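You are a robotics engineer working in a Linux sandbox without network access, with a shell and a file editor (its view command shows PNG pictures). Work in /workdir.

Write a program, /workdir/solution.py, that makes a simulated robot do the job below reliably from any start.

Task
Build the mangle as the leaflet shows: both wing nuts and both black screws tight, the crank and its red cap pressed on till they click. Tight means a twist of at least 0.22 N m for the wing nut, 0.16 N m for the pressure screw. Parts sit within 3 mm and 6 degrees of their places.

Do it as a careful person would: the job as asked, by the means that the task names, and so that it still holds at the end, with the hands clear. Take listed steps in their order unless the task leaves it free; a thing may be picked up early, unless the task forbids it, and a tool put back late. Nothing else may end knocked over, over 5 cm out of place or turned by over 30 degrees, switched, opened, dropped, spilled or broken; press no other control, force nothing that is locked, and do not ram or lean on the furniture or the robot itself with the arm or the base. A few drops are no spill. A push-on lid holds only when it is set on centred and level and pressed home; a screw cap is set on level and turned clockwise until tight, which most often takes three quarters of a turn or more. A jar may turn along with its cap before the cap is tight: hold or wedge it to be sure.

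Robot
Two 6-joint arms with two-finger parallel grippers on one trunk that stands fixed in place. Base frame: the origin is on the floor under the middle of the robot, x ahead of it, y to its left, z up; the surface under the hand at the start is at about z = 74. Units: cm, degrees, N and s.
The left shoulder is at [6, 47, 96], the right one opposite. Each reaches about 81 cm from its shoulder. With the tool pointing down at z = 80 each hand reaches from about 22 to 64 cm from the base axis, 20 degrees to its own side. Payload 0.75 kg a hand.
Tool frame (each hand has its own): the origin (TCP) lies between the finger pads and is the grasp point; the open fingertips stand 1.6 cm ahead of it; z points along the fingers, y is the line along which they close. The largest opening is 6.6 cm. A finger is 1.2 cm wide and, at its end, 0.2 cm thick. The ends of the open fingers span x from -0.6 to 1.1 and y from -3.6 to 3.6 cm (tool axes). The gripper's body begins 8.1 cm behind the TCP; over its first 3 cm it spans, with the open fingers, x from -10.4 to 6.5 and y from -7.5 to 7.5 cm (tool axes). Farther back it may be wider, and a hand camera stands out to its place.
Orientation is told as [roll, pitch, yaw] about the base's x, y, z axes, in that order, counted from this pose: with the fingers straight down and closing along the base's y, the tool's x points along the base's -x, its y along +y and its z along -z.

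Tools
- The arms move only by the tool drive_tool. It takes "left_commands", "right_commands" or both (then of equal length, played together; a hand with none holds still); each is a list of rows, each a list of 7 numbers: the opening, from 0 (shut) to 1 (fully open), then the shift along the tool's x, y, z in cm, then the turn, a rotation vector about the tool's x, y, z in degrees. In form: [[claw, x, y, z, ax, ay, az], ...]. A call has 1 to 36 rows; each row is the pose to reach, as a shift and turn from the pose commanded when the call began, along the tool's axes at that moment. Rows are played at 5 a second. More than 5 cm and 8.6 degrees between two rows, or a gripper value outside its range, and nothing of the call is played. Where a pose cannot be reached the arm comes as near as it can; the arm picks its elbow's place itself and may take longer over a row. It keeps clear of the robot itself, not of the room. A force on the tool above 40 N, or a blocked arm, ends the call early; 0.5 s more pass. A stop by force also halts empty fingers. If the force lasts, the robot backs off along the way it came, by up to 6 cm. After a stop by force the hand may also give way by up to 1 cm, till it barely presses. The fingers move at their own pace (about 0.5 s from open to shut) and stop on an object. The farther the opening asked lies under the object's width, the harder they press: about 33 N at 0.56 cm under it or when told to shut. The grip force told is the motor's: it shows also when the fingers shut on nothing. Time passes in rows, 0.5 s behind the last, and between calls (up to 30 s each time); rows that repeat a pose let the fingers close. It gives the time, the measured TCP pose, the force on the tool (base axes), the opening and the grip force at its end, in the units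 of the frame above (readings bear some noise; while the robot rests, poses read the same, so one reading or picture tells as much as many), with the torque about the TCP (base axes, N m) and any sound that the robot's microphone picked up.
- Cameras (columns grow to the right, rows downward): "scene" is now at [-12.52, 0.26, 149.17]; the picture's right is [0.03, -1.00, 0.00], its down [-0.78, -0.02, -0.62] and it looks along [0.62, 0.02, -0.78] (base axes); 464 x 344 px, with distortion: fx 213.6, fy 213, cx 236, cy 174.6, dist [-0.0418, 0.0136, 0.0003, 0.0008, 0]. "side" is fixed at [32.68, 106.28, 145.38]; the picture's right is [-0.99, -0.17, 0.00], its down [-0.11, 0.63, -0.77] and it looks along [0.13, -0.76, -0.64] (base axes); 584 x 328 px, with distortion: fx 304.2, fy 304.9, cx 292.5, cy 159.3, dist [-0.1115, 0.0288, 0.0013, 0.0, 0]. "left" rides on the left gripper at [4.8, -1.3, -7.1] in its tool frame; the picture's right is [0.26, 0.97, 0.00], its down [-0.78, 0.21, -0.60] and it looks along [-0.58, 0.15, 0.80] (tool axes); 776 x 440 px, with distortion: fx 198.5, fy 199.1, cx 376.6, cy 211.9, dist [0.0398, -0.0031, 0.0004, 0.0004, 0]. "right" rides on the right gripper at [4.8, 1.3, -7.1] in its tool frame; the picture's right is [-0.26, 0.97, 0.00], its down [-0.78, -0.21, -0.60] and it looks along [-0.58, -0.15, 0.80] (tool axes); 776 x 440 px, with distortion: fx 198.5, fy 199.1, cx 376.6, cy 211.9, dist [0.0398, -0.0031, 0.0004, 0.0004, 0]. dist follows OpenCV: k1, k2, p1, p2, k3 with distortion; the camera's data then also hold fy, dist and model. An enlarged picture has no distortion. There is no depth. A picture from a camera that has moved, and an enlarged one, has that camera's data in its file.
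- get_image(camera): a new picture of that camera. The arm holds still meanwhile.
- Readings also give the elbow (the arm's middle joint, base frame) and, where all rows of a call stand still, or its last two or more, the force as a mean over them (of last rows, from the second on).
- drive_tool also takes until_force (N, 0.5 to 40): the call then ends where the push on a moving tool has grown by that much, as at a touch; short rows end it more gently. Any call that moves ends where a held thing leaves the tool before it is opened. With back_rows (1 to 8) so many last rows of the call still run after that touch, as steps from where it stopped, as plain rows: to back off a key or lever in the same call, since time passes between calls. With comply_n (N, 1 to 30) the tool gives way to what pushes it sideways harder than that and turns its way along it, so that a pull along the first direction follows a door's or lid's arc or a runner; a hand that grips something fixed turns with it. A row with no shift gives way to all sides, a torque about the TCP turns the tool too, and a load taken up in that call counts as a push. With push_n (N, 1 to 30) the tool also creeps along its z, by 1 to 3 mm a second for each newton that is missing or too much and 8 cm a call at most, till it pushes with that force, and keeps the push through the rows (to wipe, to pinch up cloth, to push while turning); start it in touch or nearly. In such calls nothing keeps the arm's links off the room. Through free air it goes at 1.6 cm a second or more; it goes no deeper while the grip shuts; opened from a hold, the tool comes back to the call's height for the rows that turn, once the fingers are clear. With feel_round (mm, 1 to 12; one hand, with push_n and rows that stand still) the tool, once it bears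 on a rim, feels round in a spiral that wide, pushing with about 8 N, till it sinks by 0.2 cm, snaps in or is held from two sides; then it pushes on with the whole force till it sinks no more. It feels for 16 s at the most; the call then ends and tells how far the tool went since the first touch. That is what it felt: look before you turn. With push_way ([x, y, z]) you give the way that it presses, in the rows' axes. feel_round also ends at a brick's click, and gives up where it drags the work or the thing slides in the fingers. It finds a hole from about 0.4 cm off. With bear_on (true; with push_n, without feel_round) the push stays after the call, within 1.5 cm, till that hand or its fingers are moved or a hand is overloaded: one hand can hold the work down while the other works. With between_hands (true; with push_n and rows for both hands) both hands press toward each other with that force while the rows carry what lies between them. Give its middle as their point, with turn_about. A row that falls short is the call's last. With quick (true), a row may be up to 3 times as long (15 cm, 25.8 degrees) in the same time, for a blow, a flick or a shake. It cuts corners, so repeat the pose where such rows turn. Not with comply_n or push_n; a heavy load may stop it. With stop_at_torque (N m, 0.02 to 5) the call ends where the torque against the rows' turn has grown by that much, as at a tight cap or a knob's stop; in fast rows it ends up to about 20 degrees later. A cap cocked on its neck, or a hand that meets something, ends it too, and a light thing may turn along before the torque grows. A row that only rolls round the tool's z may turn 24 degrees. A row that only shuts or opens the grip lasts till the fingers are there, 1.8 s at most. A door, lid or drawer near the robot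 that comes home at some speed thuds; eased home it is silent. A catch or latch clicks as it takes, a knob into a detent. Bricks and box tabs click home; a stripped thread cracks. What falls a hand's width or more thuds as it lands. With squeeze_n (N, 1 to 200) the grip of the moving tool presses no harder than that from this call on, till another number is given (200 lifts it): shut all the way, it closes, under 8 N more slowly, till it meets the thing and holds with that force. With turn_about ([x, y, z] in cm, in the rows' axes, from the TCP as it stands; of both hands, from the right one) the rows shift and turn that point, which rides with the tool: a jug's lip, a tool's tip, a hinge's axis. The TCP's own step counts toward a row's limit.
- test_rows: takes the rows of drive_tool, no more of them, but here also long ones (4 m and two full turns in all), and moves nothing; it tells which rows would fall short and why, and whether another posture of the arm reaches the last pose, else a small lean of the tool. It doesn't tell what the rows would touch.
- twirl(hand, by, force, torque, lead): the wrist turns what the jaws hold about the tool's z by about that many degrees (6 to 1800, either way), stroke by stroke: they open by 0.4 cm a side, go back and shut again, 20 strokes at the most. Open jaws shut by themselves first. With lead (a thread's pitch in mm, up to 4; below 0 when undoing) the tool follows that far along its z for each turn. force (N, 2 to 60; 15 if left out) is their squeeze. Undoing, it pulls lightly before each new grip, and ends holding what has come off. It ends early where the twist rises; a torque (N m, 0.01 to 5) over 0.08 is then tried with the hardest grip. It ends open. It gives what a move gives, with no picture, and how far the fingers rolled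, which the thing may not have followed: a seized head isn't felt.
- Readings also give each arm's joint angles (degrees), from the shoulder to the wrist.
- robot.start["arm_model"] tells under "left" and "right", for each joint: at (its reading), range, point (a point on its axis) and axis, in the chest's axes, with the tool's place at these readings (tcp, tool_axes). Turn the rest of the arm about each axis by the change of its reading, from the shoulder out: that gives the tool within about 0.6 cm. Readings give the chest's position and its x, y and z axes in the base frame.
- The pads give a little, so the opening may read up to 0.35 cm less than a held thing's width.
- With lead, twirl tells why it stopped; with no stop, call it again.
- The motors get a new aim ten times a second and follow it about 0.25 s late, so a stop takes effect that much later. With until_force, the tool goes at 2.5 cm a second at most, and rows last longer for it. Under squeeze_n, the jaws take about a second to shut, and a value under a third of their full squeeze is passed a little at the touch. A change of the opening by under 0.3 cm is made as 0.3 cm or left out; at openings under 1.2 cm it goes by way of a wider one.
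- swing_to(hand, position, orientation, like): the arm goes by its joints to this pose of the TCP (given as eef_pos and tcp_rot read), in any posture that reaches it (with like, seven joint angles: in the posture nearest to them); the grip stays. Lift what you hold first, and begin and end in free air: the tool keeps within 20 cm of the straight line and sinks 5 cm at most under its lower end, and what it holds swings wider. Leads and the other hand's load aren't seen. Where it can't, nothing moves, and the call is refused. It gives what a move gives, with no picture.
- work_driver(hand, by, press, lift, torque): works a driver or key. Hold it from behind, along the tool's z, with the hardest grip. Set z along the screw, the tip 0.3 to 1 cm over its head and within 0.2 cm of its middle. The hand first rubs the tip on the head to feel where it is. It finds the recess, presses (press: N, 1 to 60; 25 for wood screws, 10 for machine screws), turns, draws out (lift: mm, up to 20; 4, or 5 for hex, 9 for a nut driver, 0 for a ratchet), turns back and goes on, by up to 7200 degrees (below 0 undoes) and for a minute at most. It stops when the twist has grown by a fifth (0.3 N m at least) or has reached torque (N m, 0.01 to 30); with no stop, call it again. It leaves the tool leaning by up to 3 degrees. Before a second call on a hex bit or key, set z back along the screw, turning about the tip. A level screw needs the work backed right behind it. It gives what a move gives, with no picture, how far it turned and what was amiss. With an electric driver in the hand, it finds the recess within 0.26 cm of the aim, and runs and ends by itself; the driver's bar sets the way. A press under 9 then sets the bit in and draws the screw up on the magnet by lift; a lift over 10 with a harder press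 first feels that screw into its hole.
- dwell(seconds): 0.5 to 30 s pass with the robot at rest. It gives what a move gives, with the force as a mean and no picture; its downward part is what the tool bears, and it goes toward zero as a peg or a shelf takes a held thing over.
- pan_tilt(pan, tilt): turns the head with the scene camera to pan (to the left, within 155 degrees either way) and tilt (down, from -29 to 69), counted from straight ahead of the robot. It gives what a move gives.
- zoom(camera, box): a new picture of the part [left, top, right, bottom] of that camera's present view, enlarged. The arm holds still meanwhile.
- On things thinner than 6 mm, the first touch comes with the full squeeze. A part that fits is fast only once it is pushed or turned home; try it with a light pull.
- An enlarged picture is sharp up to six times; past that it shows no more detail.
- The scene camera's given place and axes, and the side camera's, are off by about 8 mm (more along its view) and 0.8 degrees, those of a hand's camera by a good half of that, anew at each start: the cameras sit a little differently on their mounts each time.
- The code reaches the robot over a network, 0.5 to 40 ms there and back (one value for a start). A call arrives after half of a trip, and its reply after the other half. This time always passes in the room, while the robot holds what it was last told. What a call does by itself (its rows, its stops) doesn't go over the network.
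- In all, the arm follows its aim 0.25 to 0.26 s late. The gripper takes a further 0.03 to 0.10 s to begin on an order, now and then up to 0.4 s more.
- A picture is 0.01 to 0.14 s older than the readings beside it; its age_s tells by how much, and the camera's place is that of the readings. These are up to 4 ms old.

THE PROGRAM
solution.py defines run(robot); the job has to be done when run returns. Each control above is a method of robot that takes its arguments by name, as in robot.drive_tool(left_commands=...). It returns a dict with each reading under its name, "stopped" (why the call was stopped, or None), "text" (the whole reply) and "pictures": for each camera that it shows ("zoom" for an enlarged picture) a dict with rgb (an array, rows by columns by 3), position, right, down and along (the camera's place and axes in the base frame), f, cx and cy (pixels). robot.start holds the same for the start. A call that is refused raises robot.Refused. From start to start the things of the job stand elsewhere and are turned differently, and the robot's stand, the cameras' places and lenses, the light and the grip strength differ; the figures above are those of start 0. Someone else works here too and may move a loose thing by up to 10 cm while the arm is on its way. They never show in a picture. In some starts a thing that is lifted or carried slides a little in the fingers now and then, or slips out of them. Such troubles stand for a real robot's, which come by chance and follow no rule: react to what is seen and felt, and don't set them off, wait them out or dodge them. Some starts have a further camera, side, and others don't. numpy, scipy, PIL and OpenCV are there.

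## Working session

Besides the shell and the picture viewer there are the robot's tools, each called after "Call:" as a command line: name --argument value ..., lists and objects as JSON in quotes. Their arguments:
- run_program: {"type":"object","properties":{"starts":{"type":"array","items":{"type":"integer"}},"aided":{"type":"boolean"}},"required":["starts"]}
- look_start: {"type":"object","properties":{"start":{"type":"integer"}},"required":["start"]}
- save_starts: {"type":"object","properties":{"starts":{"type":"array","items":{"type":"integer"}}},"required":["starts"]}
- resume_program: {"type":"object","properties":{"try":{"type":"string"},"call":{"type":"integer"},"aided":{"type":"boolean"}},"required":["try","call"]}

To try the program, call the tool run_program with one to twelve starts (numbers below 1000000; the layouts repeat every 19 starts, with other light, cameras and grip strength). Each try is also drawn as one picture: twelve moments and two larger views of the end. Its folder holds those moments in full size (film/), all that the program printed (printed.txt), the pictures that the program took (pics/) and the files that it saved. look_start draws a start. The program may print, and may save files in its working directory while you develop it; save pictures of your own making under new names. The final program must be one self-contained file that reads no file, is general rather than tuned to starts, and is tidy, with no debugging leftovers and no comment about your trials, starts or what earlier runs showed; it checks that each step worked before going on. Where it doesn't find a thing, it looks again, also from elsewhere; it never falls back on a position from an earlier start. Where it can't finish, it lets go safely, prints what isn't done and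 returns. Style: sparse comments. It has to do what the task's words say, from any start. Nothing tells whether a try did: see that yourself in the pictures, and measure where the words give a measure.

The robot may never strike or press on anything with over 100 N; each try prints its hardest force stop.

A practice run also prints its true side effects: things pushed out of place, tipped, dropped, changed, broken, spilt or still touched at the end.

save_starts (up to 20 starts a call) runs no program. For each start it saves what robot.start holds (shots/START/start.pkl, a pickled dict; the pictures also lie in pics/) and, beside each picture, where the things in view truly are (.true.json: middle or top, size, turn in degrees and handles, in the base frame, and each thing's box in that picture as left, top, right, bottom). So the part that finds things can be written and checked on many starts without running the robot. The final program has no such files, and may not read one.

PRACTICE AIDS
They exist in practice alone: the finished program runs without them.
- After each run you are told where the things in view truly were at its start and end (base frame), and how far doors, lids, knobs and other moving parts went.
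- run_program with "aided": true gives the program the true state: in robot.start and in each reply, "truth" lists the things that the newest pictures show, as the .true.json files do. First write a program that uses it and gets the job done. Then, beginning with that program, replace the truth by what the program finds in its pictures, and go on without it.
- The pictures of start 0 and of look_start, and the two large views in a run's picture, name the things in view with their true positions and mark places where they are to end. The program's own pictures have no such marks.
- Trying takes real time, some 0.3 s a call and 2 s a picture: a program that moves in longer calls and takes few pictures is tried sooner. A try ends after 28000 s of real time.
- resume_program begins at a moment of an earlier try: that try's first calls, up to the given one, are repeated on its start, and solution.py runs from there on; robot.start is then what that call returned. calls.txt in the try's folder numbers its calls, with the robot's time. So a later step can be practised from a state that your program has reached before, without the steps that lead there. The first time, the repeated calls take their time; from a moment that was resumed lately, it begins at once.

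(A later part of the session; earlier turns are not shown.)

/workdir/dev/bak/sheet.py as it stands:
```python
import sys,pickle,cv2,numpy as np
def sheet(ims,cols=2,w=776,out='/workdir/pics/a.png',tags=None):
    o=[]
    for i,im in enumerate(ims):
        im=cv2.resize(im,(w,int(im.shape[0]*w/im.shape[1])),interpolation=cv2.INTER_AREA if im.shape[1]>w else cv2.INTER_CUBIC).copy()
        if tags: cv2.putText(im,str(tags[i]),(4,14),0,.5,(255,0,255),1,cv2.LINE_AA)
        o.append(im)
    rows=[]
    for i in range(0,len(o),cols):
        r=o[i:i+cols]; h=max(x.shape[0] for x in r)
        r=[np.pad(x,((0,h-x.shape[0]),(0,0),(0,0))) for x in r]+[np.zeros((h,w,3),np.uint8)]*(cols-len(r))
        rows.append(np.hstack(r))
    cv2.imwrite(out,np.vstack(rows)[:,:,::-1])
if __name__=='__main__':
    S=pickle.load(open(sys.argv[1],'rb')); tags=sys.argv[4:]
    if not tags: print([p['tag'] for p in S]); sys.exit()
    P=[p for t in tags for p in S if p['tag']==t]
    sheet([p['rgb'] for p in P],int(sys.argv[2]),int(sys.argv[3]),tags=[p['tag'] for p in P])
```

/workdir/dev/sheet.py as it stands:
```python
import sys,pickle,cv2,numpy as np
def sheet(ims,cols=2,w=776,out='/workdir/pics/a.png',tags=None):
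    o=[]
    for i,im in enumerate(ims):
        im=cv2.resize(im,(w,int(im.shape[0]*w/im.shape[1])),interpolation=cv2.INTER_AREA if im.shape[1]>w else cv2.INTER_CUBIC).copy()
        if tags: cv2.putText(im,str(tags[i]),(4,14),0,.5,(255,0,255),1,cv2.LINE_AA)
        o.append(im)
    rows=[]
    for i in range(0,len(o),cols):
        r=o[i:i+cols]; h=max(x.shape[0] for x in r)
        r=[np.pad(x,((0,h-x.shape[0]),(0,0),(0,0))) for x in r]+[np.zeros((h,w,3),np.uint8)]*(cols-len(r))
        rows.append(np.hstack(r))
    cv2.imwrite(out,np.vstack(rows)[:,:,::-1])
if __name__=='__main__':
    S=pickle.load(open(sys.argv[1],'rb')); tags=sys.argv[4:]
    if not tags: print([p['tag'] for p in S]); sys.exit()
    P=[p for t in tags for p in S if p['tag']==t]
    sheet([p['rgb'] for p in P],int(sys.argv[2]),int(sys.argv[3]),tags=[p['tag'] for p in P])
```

Call:
run_program --starts '[40,43,25,27,29,32,33]' --aided true

```text
start 40: the program ran to its end; ended at 1805 s after 1238 calls; force stops 0; side effects: none; picture: runs/074_start40/film.png
truly, at the start (base frame, cm): mangle frame middle [54.2, 19.7, 83.8], turned -95.0 degrees; drip pan middle [58.3, -17.4, 75.0], turned -108.0 degrees; drive roller middle [51.4, 39.5, 76.8], turned -87.0 degrees; pressure roller middle [49.5, 47.0, 76.8], turned -87.0 degrees; top bar middle [34.8, 21.9, 75.3], turned -94.0 degrees; brass bearing middle [33.0, 2.3, 75.1], turned -70.0 degrees; sliding bearing middle [40.5, 4.4, 75.7], turned -73.0 degrees; coil spring middle [46.2, -8.6, 75.4], turned -117.0 degrees; spring button middle [35.5, -10.3, 74.7], turned -107.0 degrees; feed board middle [50.1, 56.7, 74.5], turned 3.0 degrees; brass bearing middle [33.7, -4.3, 75.1], turned -116.0 degrees; sliding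 bearing middle [40.4, -3.9, 75.7], turned -87.0 degrees; coil spring middle [29.9, -16.8, 75.4], turned -74.0 degrees; spring button middle [30.9, -11.5, 74.7], turned -112.0 degrees; feed board middle [54.0, 67.3, 74.5], turned -12.0 degrees; wing nut middle [48.6, 2.3, 75.0], turned -22.0 degrees
truly, at the end (base frame, cm): mangle frame middle [42.1, 21.8, 83.8], turned -91.0 degrees; drip pan middle [42.0, 21.9, 76.6], turned -91.0 degrees; drive roller middle [42.1, 20.6, 80.4], turned 179.0 degrees; pressure roller middle [42.3, 21.9, 84.3], turned 179.0 degrees; top bar middle [42.1, 21.8, 91.9], turned -91.0 degrees; brass bearing middle [42.3, 32.4, 79.7], turned 89.0 degrees; sliding bearing middle [42.2, 32.4, 85.6], turned -91.0 degrees; coil spring middle [41.8, 11.4, 87.5], turned -109.0 degrees; spring button middle [41.6, 11.4, 89.0], turned -48.0 degrees; feed board middle [47.7, 21.7, 81.7], turned 89.0 degrees; brass bearing middle [41.9, 11.4, 79.7], turned -91.0 degrees; sliding bearing middle [41.9, 11.4, 85.6], turned -91.0 degrees; coil spring middle [42.1, 32.4, 87.5], turned -18.0 degrees; spring button middle [41.9, 32.4, 89.0], turned -57.0 degrees; feed board middle [36.4, 22.0, 81.7], turned -91.0 degrees; wing nut middle [39.1, 32.4, 92.8], turned 56.0 degrees
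Trouble(f'the {thing.name} could not be brought within reach')
world.Trouble: the cap could not be brought within reach

real 2012 cpu 107 MB 326

start 43: the program ran to its end; ended at 1883 s after 1300 calls; force stops 0; side effects: none; picture: runs/074_start43/film.png
truly, at the start (base frame, cm): mangle frame middle [57.1, 7.9, 83.8], turned -93.0 degrees; drip pan middle [60.8, -27.1, 75.0], turned -94.0 degrees; drive roller middle [51.7, 30.2, 76.8], turned -95.0 degrees; pressure roller middle [50.9, 37.9, 76.8], turned -95.0 degrees; top bar middle [33.2, 10.6, 75.3], turned -91.0 degrees; brass bearing middle [31.3, -7.6, 75.1], turned -102.0 degrees; sliding bearing middle [37.2, -8.2, 75.7], turned -83.0 degrees; coil spring middle [34.5, -21.0, 75.4], turned -115.0 degrees; spring button middle [30.3, -19.0, 74.7], turned -101.0 degrees; feed board middle [50.4, 47.1, 74.5], turned -2.0 degrees; brass bearing middle [43.3, -2.5, 75.1], turned -108.0 degrees; sliding bearing middle [32.5, -14.6, 75.7], turned -97.0 degrees; coil spring middle [37.9, -14.0, 75.4], turned -109.0 degrees; spring button middle [32.8, -30.1, 74.7], turned -71.0 degrees; feed board middle [52.2, 57.1, 74.5], turned 1.0 degrees; wing nut middle [37.2, -4.0, 75.0], turned 14.0 degrees
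truly, at the end (base frame, cm): mangle frame middle [34.9, 14.0, 83.8], turned -94.0 degrees; drip pan middle [34.8, 14.1, 76.6], turned -94.0 degrees; drive roller middle [34.7, 12.7, 80.4], turned 176.0 degrees; pressure roller middle [34.9, 14.1, 84.3], turned 176.0 degrees; top bar middle [34.8, 14.1, 91.9], turned -94.0 degrees; brass bearing middle [34.0, 3.6, 79.7], turned -94.0 degrees; sliding bearing middle [35.7, 24.5, 85.6], turned 86.0 degrees; coil spring middle [34.1, 3.7, 87.5], turned 121.0 degrees; spring button middle [35.5, 24.5, 89.0], turned 71.0 degrees; feed board middle [40.5, 13.6, 81.7], turned 86.0 degrees; brass bearing middle [35.6, 24.5, 79.7], turned -94.0 degrees; sliding bearing middle [34.1, 3.6, 85.6], turned -94.0 degrees; coil spring middle [35.7, 24.5, 87.5], turned 63.0 degrees; spring button middle [34.1, 3.7, 89.0], turned 164.0 degrees; feed board middle [29.1, 14.4, 81.7], turned -94.0 degrees; wing nut middle [32.5, 24.7, 92.8], turned 24.0 degrees
real 2264 cpu 123 MB 326

start 25: the program ran to its end; ended at 1423 s after 1005 calls; force stops 0; side effects: none; picture: runs/074_start25/film.png
truly, at the start (base frame, cm): mangle frame middle [56.8, 19.6, 83.8], turned -103.0 degrees; drip pan middle [64.0, -14.5, 75.0], turned -102.0 degrees; drive roller middle [53.5, 40.0, 76.8], turned -83.0 degrees; pressure roller middle [51.1, 47.3, 76.8], turned -83.0 degrees; top bar middle [37.1, 19.4, 75.3], turned -100.0 degrees; brass bearing middle [30.1, -0.6, 75.1], turned -89.0 degrees; sliding bearing middle [51.9, -4.5, 75.7], turned -87.0 degrees; coil spring middle [40.2, -6.5, 75.4], turned -69.0 degrees; spring button middle [36.2, -10.8, 74.7], turned -91.0 degrees; feed board middle [50.0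, 56.1, 74.5], turned 0.0 degrees; brass bearing middle [33.3, -6.3, 75.1], turned -83.0 degrees; sliding bearing middle [39.3, 0.8, 75.7], turned -95.0 degrees; coil spring middle [37.3, -20.3, 75.4], turned -91.0 degrees; spring button middle [35.9, -16.1, 74.7], turned -124.0 degrees; feed board middle [57.9, 64.6, 74.5], turned 5.0 degrees; wing nut middle [46.8, 2.4, 75.0], turned 7.0 degrees
truly, at the end (base frame, cm): mangle frame middle [38.3, 20.0, 83.8], turned -91.0 degrees; drip pan middle [38.2, 20.1, 76.6], turned -91.0 degrees; drive roller middle [38.4, 18.8, 80.4], turned 179.0 degrees; pressure roller middle [38.5, 20.2, 84.3], turned 179.0 degrees; top bar middle [38.4, 20.1, 91.9], turned -91.0 degrees; brass bearing middle [38.5, 30.6, 79.7], turned -91.0 degrees; sliding bearing middle [38.2, 9.5, 85.6], turned 89.0 degrees; coil spring middle [38.4, 30.6, 87.5], turned -30.0 degrees; spring button middle [38.4, 30.6, 89.0], turned -31.0 degrees; feed board middle [44.1, 20.0, 81.7], turned 89.0 degrees; brass bearing middle [38.3, 9.6, 79.7], turned -91.0 degrees; sliding bearing middle [38.5, 30.6, 85.6], turned -91.0 degrees; coil spring middle [38.1, 9.6, 87.5], turned -34.0 degrees; spring button middle [38.1, 9.6, 89.0], turned -65.0 degrees; feed board middle [32.7, 20.1, 81.7], turned -91.0 degrees; wing nut middle [35.4, 30.6, 92.8], turned -143.0 degrees
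real 1713 cpu 81 MB 326

start 27: the program ran to its end; ended at 1444 s after 1016 calls; force stops 0; side effects: none; picture: runs/074_start27/film.png
truly, at the start (base frame, cm): mangle frame middle [52.4, 24.7, 83.8], turned -101.0 degrees; drip pan middle [60.3, -7.2, 75.0], turned -116.0 degrees; drive roller middle [41.1, 44.8, 76.8], turned -91.0 degrees; pressure roller middle [39.8, 52.4, 76.8], turned -91.0 degrees; top bar middle [31.0, 25.1, 75.3], turned -100.0 degrees; brass bearing middle [28.9, 5.9, 75.1], turned -105.0 degrees; sliding bearing middle [35.7, 5.0, 75.7], turned -93.0 degrees; coil spring middle [36.5, -3.7, 75.4], turned -93.0 degrees; spring button middle [30.2, -6.5, 74.7], turned -72.0 degrees; feed board middle [47.6, 61.3, 74.5], turned 3.0 degrees; brass bearing middle [29.1, -0.2, 75.1], turned -96.0 degrees; sliding bearing middle [36.3, 0.8, 75.7], turned -86.0 degrees; coil spring middle [45.7, -17.0, 75.4], turned -97.0 degrees; spring button middle [29.8, -13.3, 74.7], turned -75.0 degrees; feed board middle [45.4, 69.7, 74.5], turned 1.0 degrees; wing nut middle [43.0, 7.5, 75.0], turned 13.0 degrees
truly, at the end (base frame, cm): mangle frame middle [42.9, 25.6, 83.8], turned -97.0 degrees; drip pan middle [42.8, 25.7, 76.6], turned -97.0 degrees; drive roller middle [42.7, 24.3, 80.4], turned 173.0 degrees; pressure roller middle [42.9, 25.6, 84.3], turned 173.0 degrees; top bar middle [42.9, 25.5, 91.9], turned -97.0 degrees; brass bearing middle [44.1, 36.1, 79.7], turned -97.0 degrees; sliding bearing middle [44.2, 35.9, 85.6], turned -97.0 degrees; coil spring middle [44.2, 35.9, 87.5], turned -40.0 degrees; spring button middle [44.0, 36.0, 89.1], turned -17.0 degrees; feed board middle [48.5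, 24.9, 81.7], turned 83.0 degrees; brass bearing middle [41.7, 15.2, 79.7], turned -97.0 degrees; sliding bearing middle [41.7, 15.2, 85.6], turned -97.0 degrees; coil spring middle [41.6, 15.1, 87.5], turned -25.0 degrees; spring button middle [41.6, 15.1, 89.0], turned -1.0 degrees; feed board middle [37.2, 26.2, 81.7], turned -97.0 degrees; wing nut middle [41.1, 36.4, 92.8], turned -120.0 degrees
real 1887 cpu 76 MB 326

start 29: the program ran to its end; ended at 778 s after 594 calls; force stops 0; side effects: none; picture: runs/074_start29/film.png
truly, at the start (base frame, cm): mangle frame middle [52.6, 17.8, 83.8], turned -82.0 degrees; drip pan middle [57.0, -14.8, 75.0], turned -92.0 degrees; drive roller middle [42.7, 38.9, 76.8], turned -103.0 degrees; pressure roller middle [43.0, 46.6, 76.8], turned -103.0 degrees; top bar middle [36.1, 17.3, 75.3], turned -90.0 degrees; brass bearing middle [32.2, -0.3, 75.1], turned -86.0 degrees; sliding bearing middle [38.5, 2.4, 75.7], turned -84.0 degrees; coil spring middle [36.0, -12.7, 75.4], turned -91.0 degrees; spring button middle [35.7, -8.9, 74.7], turned -89.0 degrees; feed board middle [46.8, 56.6, 74.5], turned -3.0 degrees; brass bearing middle [33.0, -4.5, 75.1], turned -90.0 degrees; sliding bearing middle [40.8, -4.2, 75.7], turned -111.0 degrees; coil spring middle [39.4, -17.4, 75.4], turned -75.0 degrees; spring button middle [31.7, -19.2, 74.7], turned -122.0 degrees; feed board middle [59.7, 67.7, 74.5], turned 8.0 degrees; wing nut middle [46.9, 0.0, 75.0], turned 34.0 degrees
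truly, at the end (base frame, cm): mangle frame middle [42.6, 19.4, 83.8], turned -95.0 degrees; drip pan middle [42.6, 19.6, 76.6], turned -95.0 degrees; drive roller middle [42.5, 18.0, 80.4], turned 175.0 degrees; pressure roller middle [42.7, 19.4, 84.3], turned 175.0 degrees; top bar middle [42.6, 19.5, 91.9], turned -95.0 degrees; brass bearing middle [43.6, 30.0, 79.7], turned -95.0 degrees; sliding bearing middle [43.6, 29.8, 85.6], turned 85.0 degrees; coil spring middle [43.6, 29.9, 87.5], turned -38.0 degrees; spring button middle [43.6, 30.0, 89.0], turned -34.0 degrees; feed board middle [46.8, 56.6, 74.5], turned -3.0 degrees; brass bearing middle [41.6, 9.1, 79.7], turned -95.0 degrees; sliding bearing middle [41.7, 8.9, 85.6], turned -95.0 degrees; coil spring middle [41.5, 8.9, 87.5], turned 28.0 degrees; spring button middle [41.3, 8.9, 89.0], turned -66.0 degrees; feed board middle [59.7, 67.7, 74.5], turned 8.0 degrees; wing nut middle [46.9, 0.0, 75.0], turned 34.0 degrees
/workdir/dev/hands.py", line 683, in regain
    raise Trouble(f'lost the {thing.name}')
world.Trouble: lost the top bar

real 784 cpu 73 MB 334

start 32: the program ran to its end; ended at 1954 s after 1330 calls; force stops 0; side effects: none; picture: runs/074_start32/film.png
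truly, at the start (base frame, cm): mangle frame middle [55.3, 22.0, 83.8], turned -95.0 degrees; drip pan middle [63.6, -11.1, 75.0], turned -104.0 degrees; drive roller middle [47.7, 40.7, 76.8], turned -85.0 degrees; pressure roller middle [45.7, 48.2, 76.8], turned -85.0 degrees; top bar middle [33.5, 18.9, 75.3], turned -86.0 degrees; brass bearing middle [44.7, -9.8, 75.1], turned -103.0 degrees; sliding bearing middle [38.0, 2.1, 75.7], turned -74.0 degrees; coil spring middle [38.8, -8.1, 75.4], turned -82.0 degrees; spring button middle [29.7, -11.6, 74.7], turned -76.0 degrees; feed board middle [49.9, 57.2, 74.5], turned -1.0 degrees; brass bearing middle [32.5, -4.3, 75.1], turned -105.0 degrees; sliding bearing middle [39.1, -2.6, 75.7], turned -92.0 degrees; coil spring middle [52.0, -7.9, 75.4], turned -56.0 degrees; spring button middle [35.9, -15.1, 74.7], turned -93.0 degrees; feed board middle [48.4, 68.5, 74.5], turned -17.0 degrees; wing nut middle [60.0, 5.3, 75.0], turned 5.0 degrees
truly, at the end (base frame, cm): mangle frame middle [35.1, 17.5, 83.8], turned -97.0 degrees; drip pan middle [35.0, 17.6, 76.6], turned -97.0 degrees; drive roller middle [35.0, 16.3, 80.4], turned 173.0 degrees; pressure roller middle [35.1, 17.7, 84.3], turned 173.0 degrees; top bar middle [35.0, 17.6, 91.9], turned -97.0 degrees; brass bearing middle [33.8, 7.2, 79.7], turned -97.0 degrees; sliding bearing middle [36.4, 28.0, 85.6], turned -97.0 degrees; coil spring middle [36.4, 27.9, 87.5], turned -25.0 degrees; spring button middle [36.4, 28.0, 89.0], turned 0.0 degrees; feed board middle [40.8, 16.8, 81.7], turned 83.0 degrees; brass bearing middle [36.4, 28.0, 79.7], turned -97.0 degrees; sliding bearing middle [33.8, 7.1, 85.6], turned 83.0 degrees; coil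 spring middle [33.8, 7.1, 87.5], turned 36.0 degrees; spring button middle [33.8, 7.1, 89.0], turned -81.0 degrees; feed board middle [29.5, 18.3, 81.7], turned -97.0 degrees; wing nut middle [36.9, 6.7, 92.8], turned 20.0 degrees
real 2288 cpu 120 MB 325

start 33: the program ran to its end; ended at 1300 s after 880 calls; force stops 0; side effects: none; picture: runs/074_start33/film.png
truly, at the start (base frame, cm): mangle frame middle [53.1, 31.8, 83.8], turned -89.0 degrees; drip pan middle [59.8, -4.3, 75.0], turned -95.0 degrees; drive roller middle [48.5, 50.2, 76.8], turned -91.0 degrees; pressure roller middle [47.3, 57.9, 76.8], turned -91.0 degrees; top bar middle [32.7, 34.0, 75.3], turned -88.0 degrees; brass bearing middle [36.3, 18.4, 75.1], turned -85.0 degrees; sliding bearing middle [48.1, 15.3, 75.7], turned -91.0 degrees; coil spring middle [41.1, 2.0, 75.4], turned -96.0 degrees; spring button middle [35.7, -1.7, 74.7], turned -100.0 degrees; feed board middle [45.2, 67.1, 74.5], turned -1.0 degrees; brass bearing middle [30.5, 8.6, 75.1], turned -70.0 degrees; sliding bearing middle [46.7, 1.0, 75.7], turned -106.0 degrees; coil spring middle [36.9, -6.0, 75.4], turned -76.0 degrees; spring button middle [28.8, -8.3, 74.7], turned -92.0 degrees; feed board middle [57.4, 78.0, 74.5], turned -8.0 degrees; wing nut middle [46.4, 10.9, 75.0], turned 10.0 degrees
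truly, at the end (base frame, cm): 
, line 444, in plan_shift
    raise Trouble(f'no way to move the {thing.name}')
world.Trouble: no way to move the board

real 1563 cpu 73 MB 325
```

```bash
cd /workdir/dev; cat lg; echo; grep -n "saved" ../runs/074_start40/log.txt | tail -3; awk '/saved put_crank/{f=1} f' ../runs/074_start40/log.txt | cut -c1-200 | grep -v "^ *File\|^    \|locate" | head -60
```

```text
#!/bin/bash
# lg RUNPREFIX [from-pattern] : log without traceback noise
f=$(ls -d /workdir/runs/$1*|head -1)/log.txt
if [ -n "$2" ]; then sed -n "/$2/,\$p" $f; else cat $f; fi | grep -v "^    \|calibrate\|^$\|^During\|^Traceback" | sed 's/  File "\/workdir\/dev\//  /; s/\[ */[/g; s/  */ /g' | cut -c1-170

481:[905 1270s] === saved put_screws at call 905
543:[1028 1450s] === saved put_boards at call 1028
567:[1074 1518s] === saved put_crank at call 1074
[1074 1518s] === saved put_crank at call 1074
[1074 1518s] shift cap by right to [40. -9.] 30 lean 56 tilt 0 to 90 span 2.1 2.2
[1077 1527s] spot cap 0.83 edges 0.75 <189>
[1081 1532s] take cap right miss [-0.07  0.07  0.01 -0.18  0.02  0.05] opening 2.08 settle [0.29, 0.04]
[1084 1539s] holds cap 0.57 [-0.    0.02  0.   -0.05 -0.29  0.02] 0.58 [ 0.    0.02 -0.   -0.09 -1.18 -0.05] <190>
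[1092 1551s] search cap 0.82 [39.75 -9.06 75.07] [-1.  0. -0.] [(163, -0.0, 1.1), (160, -0.0, 1.1), (46, -1.0, 1.5), (46, -1.0, 1.5), (27, 1.0, 0.0)] <191>
[1092 1551s] search cap 0.82 [39.75 -9.06 75.07] [-1.  0. -0.] [(163, -0.0, 1.1), (160, -0.0, 1.1), (46, -1.0, 1.5), (46, -1.0, 1.5), (27, 1.0, 0.0)] <192>
[1092 1551s] shift cap by left to [38. -9.] 0 lean 48 tilt 90 to 0 span 2.2 2.1
[1095 1561s] spot cap 0.86 edges 0.85 <193>
[1101 1567s] take cap left miss [-0.06  0.11 -0.08  0.2  -0.03  0.22] opening 2.08 settle [0.3, 0.12, 0.14, 0.08]
[1104 1574s] holds cap 0.57 [ 0.02  0.03  0.03 -0.13  0.14  0.01] 0.71 [-0.    0.02  0.05 -0.47  0.65  0.17] <194>
[1112 1585s] search cap 0.83 [38.51 -9.18 75.45] [ 0. -0. -1.] [(287, -1.0, 1.5), (286, -1.0, 1.5), (211, 1.0, 0.0), (210, 1.0, 0.0), (85, -0.0, 1.1)] <195>
[1112 1585s] search cap 0.83 [38.51 -9.18 75.45] [ 0. -0. -1.] [(287, -1.0, 1.5), (286, -1.0, 1.5), (211, 1.0, 0.0), (210, 1.0, 0.0), (85, -0.0, 1.1)] <196>
[1112 1585s] shift cap by left to [38. -9.] 60 lean 45 tilt 180 to 90 span 2.1 2.1
[1114 1590s] spot cap 0.78 edges 0.66 <197>
[1119 1595s] take cap left miss [-0.02 -0.03  0.06  0.13  0.25  0.  ] opening 2.06 settle [0.21, 0.06]
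[1122 1602s] holds cap 0.38 [ 0.   -0.02  0.02  0.09  0.11 -0.04] 0.38 [-0.01 -0.01  0.08  0.1  -0.38 -0.01] <198>
[1131 1614s] search cap 0.92 [ 39.82 -10.1   75.07] [-1. -0. -0.] [(200, -0.0, 1.1), (198, -0.0, 1.1), (63, -1.0, 1.5), (62, -1.0, 1.5), (48, 1.0, 0.0)] <199>
[1131 1614s] search cap 0.92 [ 39.82 -10.1   75.07] [-1. -0. -0.] [(200, -0.0, 1.1), (198, -0.0, 1.1), (63, -1.0, 1.5), (62, -1.0, 1.5), (48, 1.0, 0.0)] <200>
[1131 1614s] shift cap by right to [43. -8.] 30 lean 45 tilt 90 to 0 span 2.1 2.1
[1134 1626s] spot cap 0.84 edges 0.80 <201>
[1140 1631s] take cap right miss [-0.02  0.13  0.02 -0.21  0.11 -0.21] opening 2.07 settle [0.27, 0.15, 0.04]
[1143 1638s] holds cap 0.49 [ 0.12  0.    0.03  0.01  0.14 -0.02] 0.51 [ 0.15  0.01 -0.02 -0.02 -0.99 -0.1 ] <202>
[1152 1652s] search cap 0.85 [43.34 -7.3  75.45] [-0. -0. -1.] [(267, -1.0, 1.5), (265, -1.0, 1.5), (169, 1.0, 0.0), (169, 1.0, 0.0), (55, -0.0, 1.1)] <203>
[1152 1652s] search cap 0.85 [43.34 -7.3  75.45] [-0. -0. -1.] [(267, -1.0, 1.5), (265, -1.0, 1.5), (169, 1.0, 0.0), (169, 1.0, 0.0), (55, -0.0, 1.1)] <204>
[1152 1652s] shift cap by left to [ 38. -10.] 60 lean 45 tilt 180 to 90 span 2.1 2.1
[1155 1663s] spot cap 0.78 edges 0.67 <205>
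[1161 1669s] take cap left miss [ 0.09 -0.02  0.    0.51  0.11  0.19] opening 2.09 settle [0.3, 0.11, 0.18, 0.09]
[1164 1675s] holds cap 0.38 [ 0.03 -0.02  0.02  0.05  0.07 -0.02] 0.38 [ 0.04 -0.01  0.04  0.05 -0.87  0.  ] <206>
[1173 1689s] search cap 0.82 [ 38.61 -10.8   75.07] [-1.  0. -0.] [(258, -0.0, 1.1), (200, -0.0, 1.1), (59, -1.0, 1.5), (59, -1.0, 1.5), (45, 1.0, 0.0)] <207>
[1173 1689s] search cap 0.82 [ 38.61 -10.8   75.07] [-1.  0. -0.] [(258, -0.0, 1.1), (200, -0.0, 1.1), (59, -1.0, 1.5), (59, -1.0, 1.5), (45, 1.0, 0.0)] <208>
[1173 1689s] shift cap by right to [38. -8.] 30 lean 45 tilt 90 to 0 span 2.1 2.1
[1176 1698s] spot cap 0.90 edges 0.89 <209>
[1183 1704s] take cap right miss [-0.18 -0.04  0.13 -0.17 -0.09  0.08] opening 2.09 settle [0.4, 0.13, 0.28, 0.13]
[1186 1712s] holds cap 0.63 [-0.02 -0.    0.01  0.02  0.08 -0.02] 0.64 [-0.05 -0.    0.08  0.21 -0.61 -0.18] <210>
[1195 1726s] search cap 0.89 [39.35 -6.91 75.45] [-0.  0. -1.] [(333, -1.0, 1.5), (329, -1.0, 1.5), (168, 1.0, 0.0), (167, 1.0, 0.0), (90, -0.0, 1.1)] <211>
[1195 1726s] search cap 0.89 [39.35 -6.91 75.45] [-0.  0. -1.] [(333, -1.0, 1.5), (329, -1.0, 1.5), (168, 1.0, 0.0), (167, 1.0, 0.0), (90, -0.0, 1.1)] <212>
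[1195 1726s] shift cap by left to [38. -8.] 60 lean 45 tilt 180 to 90 span 2.1 2.1
[1198 1737s] spot cap 0.83 edges 0.73 <213>
[1203 1742s] take cap left miss [-0.16 -0.11 -0.    0.08 -0.14  0.36] opening 2.06 settle [0.29, 0.08]
[1206 1748s] holds cap 0.53 [-0.03 -0.01  0.    0.06 -0.38 -0.05] 0.57 [-0.09 -0.    0.07  0.12  2.54 -0.11] <214>
[1215 1762s] search cap 0.94 [39.75 -8.1  75.07] [-1.  0. -0.] [(208, -0.0, 1.1), (207, -0.0, 1.1), (86, -1.0, 1.5), (86, -1.0, 1.5), (56, 1.0, 0.0)] <215>
[1215 1762s] search cap 0.94 [39.75 -8.1  75.07] [-1.  0. -0.] [(208, -0.0, 1.1), (207, -0.0, 1.1), (86, -1.0, 1.5), (86, -1.0, 1.5), (56, 1.0, 0.0)] <216>
[1215 1762s] shift cap by right to [40. -8.] 30 lean 45 tilt 90 to 0 span 2.1 2.1
[1218 1774s] spot cap 0.91 edges 0.90 <217>
[1224 1779s] take cap right miss [-0.1   0.06  0.07 -0.04 -0.33 -0.31] opening 2.07 settle [0.27, 0.02]
[1227 1786s] holds cap 0.66 [ 0.09 -0.    0.08 -0.02  0.71  0.03] 0.71 [ 0.04 -0.01  0.19  0.06 -0.01 -0.01] <218>
[1236 1800s] search cap 0.88 [40.24 -7.17 75.45] [-0. -0. -1.] [(327, -1.0, 1.5), (324, -1.0, 1.5), (156, 1.0, 0.0), (154, 1.0, 0.0), (92, -0.0, 1.1)] <219>
[1236 1800s] search cap 0.88 [40.24 -7.17 75.45] [-0. -0. -1.] [(327, -1.0, 1.5), (324, -1.0, 1.5), (156, 1.0, 0.0), (154, 1.0, 0.0), (92, -0.0, 1.1)] <220>
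Traceback (most recent call last):
world.Trouble: the cap could not be brought within reach
```

```bash
cd /workdir/dev; awk '/saved put_buttons/{f=1} f' ../runs/074_start29/log.txt | cut -c1-220 | grep -v "^ *File\|^    " | head -60
```

```text
[475 611s] === saved put_buttons at call 475
[475 611s] fetch top bar lean 0 height 0.0
[477 615s] locate 0.51 n 943 fix [ 0.04  0.15 -0.02 -0.06 -0.21  0.04] <105>
[479 620s] spot top bar 0.81 edges 0.75 <106>
[487 627s] take top bar left miss [ 0.02 -0.01  0.13 -0.04 -0.06 -0.  ] opening 2.57 settle [0.19, 0.15, 0.06]
[490 634s] locate 0.50 n 266 fix [ 0.03  0.14 -0.02 -0.07 -0.19  0.04] <107>
[490 634s] holds top bar 0.64 [-0.    0.01  0.03 -0.05 -0.69  0.21] 0.66 [-0.05  0.03  0.1  -0.08 -0.95  0.29] <108>
[493 636s] holds top bar 0.65 [-0.    0.01  0.03 -0.05 -0.13  0.02] 0.66 [-0.08  0.02  0.06 -0.06 -0.15  0.  ] <109>
[497 640s]   settle [0.21, 0.26, 0.31, 0.27, 0.09]
[497 640s]      truth top bar off [ 0.02 -0.26  0.05] yaw -95.0 tilt 0
[498 641s]   feed -0.30 [ 0.07  0.05 -0.07] 0.4 f [1.06 0.59 1.3 ]
[499 642s]   feed -0.47 [ 0.05  0.03 -0.33] 0.4 f [ 1.76  3.05 -1.4 ]
[500 643s]   feed -0.73 [-0.01  0.02 -0.56] 0.5 f [ 0.85  0.67 -1.5 ]
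[501 644s]   feed -0.96 [-0.01  0.04 -0.76] 0.5 f [-0.11  1.3  -1.8 ]
[502 645s]   feed -1.16 [ 0.04  0.04 -1.  ] 0.7 f [ 0.91  1.18 -3.1 ]
[502 645s]      truth top bar off [-0.03 -0.24  0.01] yaw -95.0 tilt 5
[503 646s]   lower 0.95 [0.02 0.12 0.31] f [ 0.4 -1.1  7. ]
[504 647s]   lower -0.10 [0.01 0.12 1.33] f [-2.9  2.2 14.6]
[507 650s] locate 0.43 n 253 fix [ 0.04  0.14 -0.02 -0.07 -0.19  0.04] <110>
[507 650s] holds top bar 0.23 [-0.    0.01 -0.   -0.17  0.02  0.13] 0.61 [-0.35  0.03  0.22  0.06 11.86 -0.33] <111>
[510 654s] holds top bar 0.65 [-0.   -0.    0.    0.09 -0.04  0.03] 0.65 [-0.   -0.    0.    0.14 -0.05  0.02] <112>
[514 657s]   settle [0.29, 0.15, 0.24, 0.22, 0.12]
[514 657s]      truth top bar off [-0.12 -0.1   0.17] yaw -95.0 tilt 0
[515 658s]   feed -0.30 [ 0.02  0.01 -0.14] 0.4 f [-0.64  0.45  1.3 ]
[516 659s]   feed -0.54 [ 0.08  0.01 -0.5 ] 0.4 f [ 0.76  1.77 -2.1 ]
[517 660s]   feed -0.90 [ 0.08  0.03 -0.75] 0.3 f [ 0.96  0.58 -1.4 ]
[518 661s]   feed -1.15 [ 0.13  0.06 -1.  ] 0.4 f [ 2.75 -0.48 -1.5 ]
[518 661s]      truth top bar off [-0.13 -0.16  0.11] yaw -95.0 tilt 5
[519 662s]   lower 0.95 [0.16 0.13 0.32] f [ 1.6 -0.8  4.6]
[520 663s]   lower -0.10 [0.12 0.17 1.01] f [-0.3  2.2 13.9]
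  [521] drive_tool stopped=stopped in row 3 (left hand): the held thing left the tool; the commanded pose is now the measured one heard=None
[521 664s] recover top bar near [43.11 19.53 74.  ]
[525 669s] search top bar 0.32 [57.21 16.32 74.  ] [-0.  0.  1.]
[529 676s] search top bar 0.27 [55.04 15.97 74.  ] [-0.  0.  1.] [(11, 1.0, 0.0)] <113>
[529 676s] search top bar 0.27 [55.04 15.97 74.  ] [-0.  0.  1.] [(11, 1.0, 0.0)] <114>
[531 678s] search top bar 0.34 [53.58 11.56 75.7 ] [0. 0. 1.]
[535 686s] search top bar 0.33 [51.12 14.68 74.  ] [-0.  0.  1.] [(25, 1.0, 0.0), (24, 1.0, 1.7), (21, 1.0, 1.7), (14, 1.0, 0.0)] <115>
[535 686s] search top bar 0.33 [51.12 14.68 74.  ] [-0.  0.  1.] [(25, 1.0, 0.0), (24, 1.0, 1.7), (21, 1.0, 1.7), (14, 1.0, 0.0)] <116>
[551 706s] search top bar 0.00 [58.21 22.14 74.  ] [0. 0. 1.]
[553 710s] search top bar 0.40 [52.29 17.67 74.  ] [0. 0. 1.]
[557 718s] search top bar 0.00 [52.29 17.67 74.  ] [0. 0. 1.] [] <117>
[557 718s] search top bar 0.00 [52.29 17.67 74.  ] [0. 0. 1.] [] <118>
[559 720s] search top bar 0.37 [54.11 18.02 74.  ] [ 0. -0.  1.]
[563 727s] search top bar 0.37 [55.19 14.48 74.  ] [ 0. -0.  1.] [(36, 1.0, 0.0), (31, 1.0, 1.7)] <119>
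[563 727s] search top bar 0.37 [55.19 14.48 74.  ] [ 0. -0.  1.] [(36, 1.0, 0.0), (31, 1.0, 1.7)] <120>
[563 727s] search perch [55.19 14.48 74.  ] [ 0. -0.  1.] <121>
[563 727s] fetch top bar lean 0 height 0.0
[565 730s] locate 0.36 n 921 fix [ 0.04  0.14 -0.02 -0.07 -0.19  0.04] <122>
[567 737s] spot weak 0.00
[567 737s] spot top bar 0.00 edges 0.01 <123>
[567 737s] recover top bar near [55.19 14.48 74.  ]
[570 743s] search top bar 0.00 [55.19 14.48 74.  ] [0. 0. 1.]
[572 746s] search top bar 0.00 [55.19 14.48 74.  ] [0. 0. 1.]
[588 763s] search top bar 0.00 [58.21 22.14 74.  ] [ 0. -0.  1.]
[590 767s] search top bar 0.00 [58.21 22.14 74.  ] [ 0. -0.  1.]
[592 772s] search top bar 0.00 [58.21 22.14 74.  ] [ 0. -0.  1.]
Traceback (most recent call last):
world.Lost

During handling of the above exception, another exception occurred:
```

```bash
cd /workdir/dev; awk '/saved put_screws/{f=1} f' ../runs/074_start33/log.txt | cut -c1-220 | grep -v "^ *File\|^    " | head -70
```

```text
[855 1248s] === saved put_screws at call 855
[855 1248s] fetch board lean 0 height 0.2
[859 1258s] locate 0.50 n 573 fix [-0.11 -0.06  0.04 -0.15  0.08  0.25] <150>
[861 1264s] spot board 0.85 edges 0.81 <151>
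[868 1271s] take board left miss [-0.1   0.   -0.14  0.15  0.19  0.46] opening 5.7 settle [0.12, 0.11, 0.15, 0.11]
  [870] drive_tool stopped=stopped in row 30 (left hand): the held thing left the tool; the commanded pose is now the measured one heard=None
[870 1279s] recover board near [51.19 30.59 74.  ]
[874 1285s] search board 0.72 [51.68 29.91 74.97] [-0.  0. -1.]
[878 1292s] search board 0.80 [51.73 29.91 74.97] [-0.  0. -1.] [(210, 1.0, 0.0), (210, -1.0, 1.0), (194, 1.0, 0.0), (193, -1.0, 1.0), (94, 1.0, 1.7)] <152>
[878 1292s] search board 0.80 [51.73 29.91 74.97] [-0.  0. -1.] [(210, 1.0, 0.0), (210, -1.0, 1.0), (194, 1.0, 0.0), (193, -1.0, 1.0), (94, 1.0, 1.7)] <153>
[878 1292s] search perch [51.73 29.91 74.97] [-0.  0. -1.] <154>
Traceback (most recent call last):
world.Trouble: no way to move the board
```

```bash
cd /workdir/dev; cat show.py | head -20; python show.py 074_start33 2 700 152 153 154r; cp /workdir/pics/a.png /workdir/pics/c.png; python show.py 074_start40 4 380 189 191 192 195r 196r 199r 200r 203r; grep -n "cap" ../runs/074_start40/log.txt | head -5 | cut -c1-250
```

```text
import sys,glob,cv2
from sheet import sheet
d=glob.glob(f'/workdir/runs/{sys.argv[1]}*')[0]; cols=int(sys.argv[2]); w=int(sys.argv[3])
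def f(k): return f'{d}/dbg/{k}.png' if k.endswith('r') else f'{d}/dbg/{k}.jpg' if k[0].isdigit() else glob.glob(f'{d}/film/*{k[1:]}*')[0]
sheet([cv2.imread(f(k))[:,:,::-1] for k in sys.argv[4:]],cols,w,tags=sys.argv[4:])
568:[1074 1518s] shift cap by right to [40. -9.] 30 lean 56 tilt 0 to 90 span 2.1 2.2
569:[1077 1527s] spot cap 0.83 edges 0.75 <189>
570:[1081 1532s] take cap right miss [-0.07  0.07  0.01 -0.18  0.02  0.05] opening 2.08 settle [0.29, 0.04]
571:[1084 1539s] holds cap 0.57 [-0.    0.02  0.   -0.05 -0.29  0.02] 0.58 [ 0.    0.02 -0.   -0.09 -1.18 -0.05] <190>
572:[1092 1551s] search cap 0.82 [39.75 -9.06 75.07] [-1.  0. -0.] [(163, -0.0, 1.1), (160, -0.0, 1.1), (46, -1.0, 1.5), (46, -1.0, 1.5), (27, 1.0, 0.0)] <191>
```

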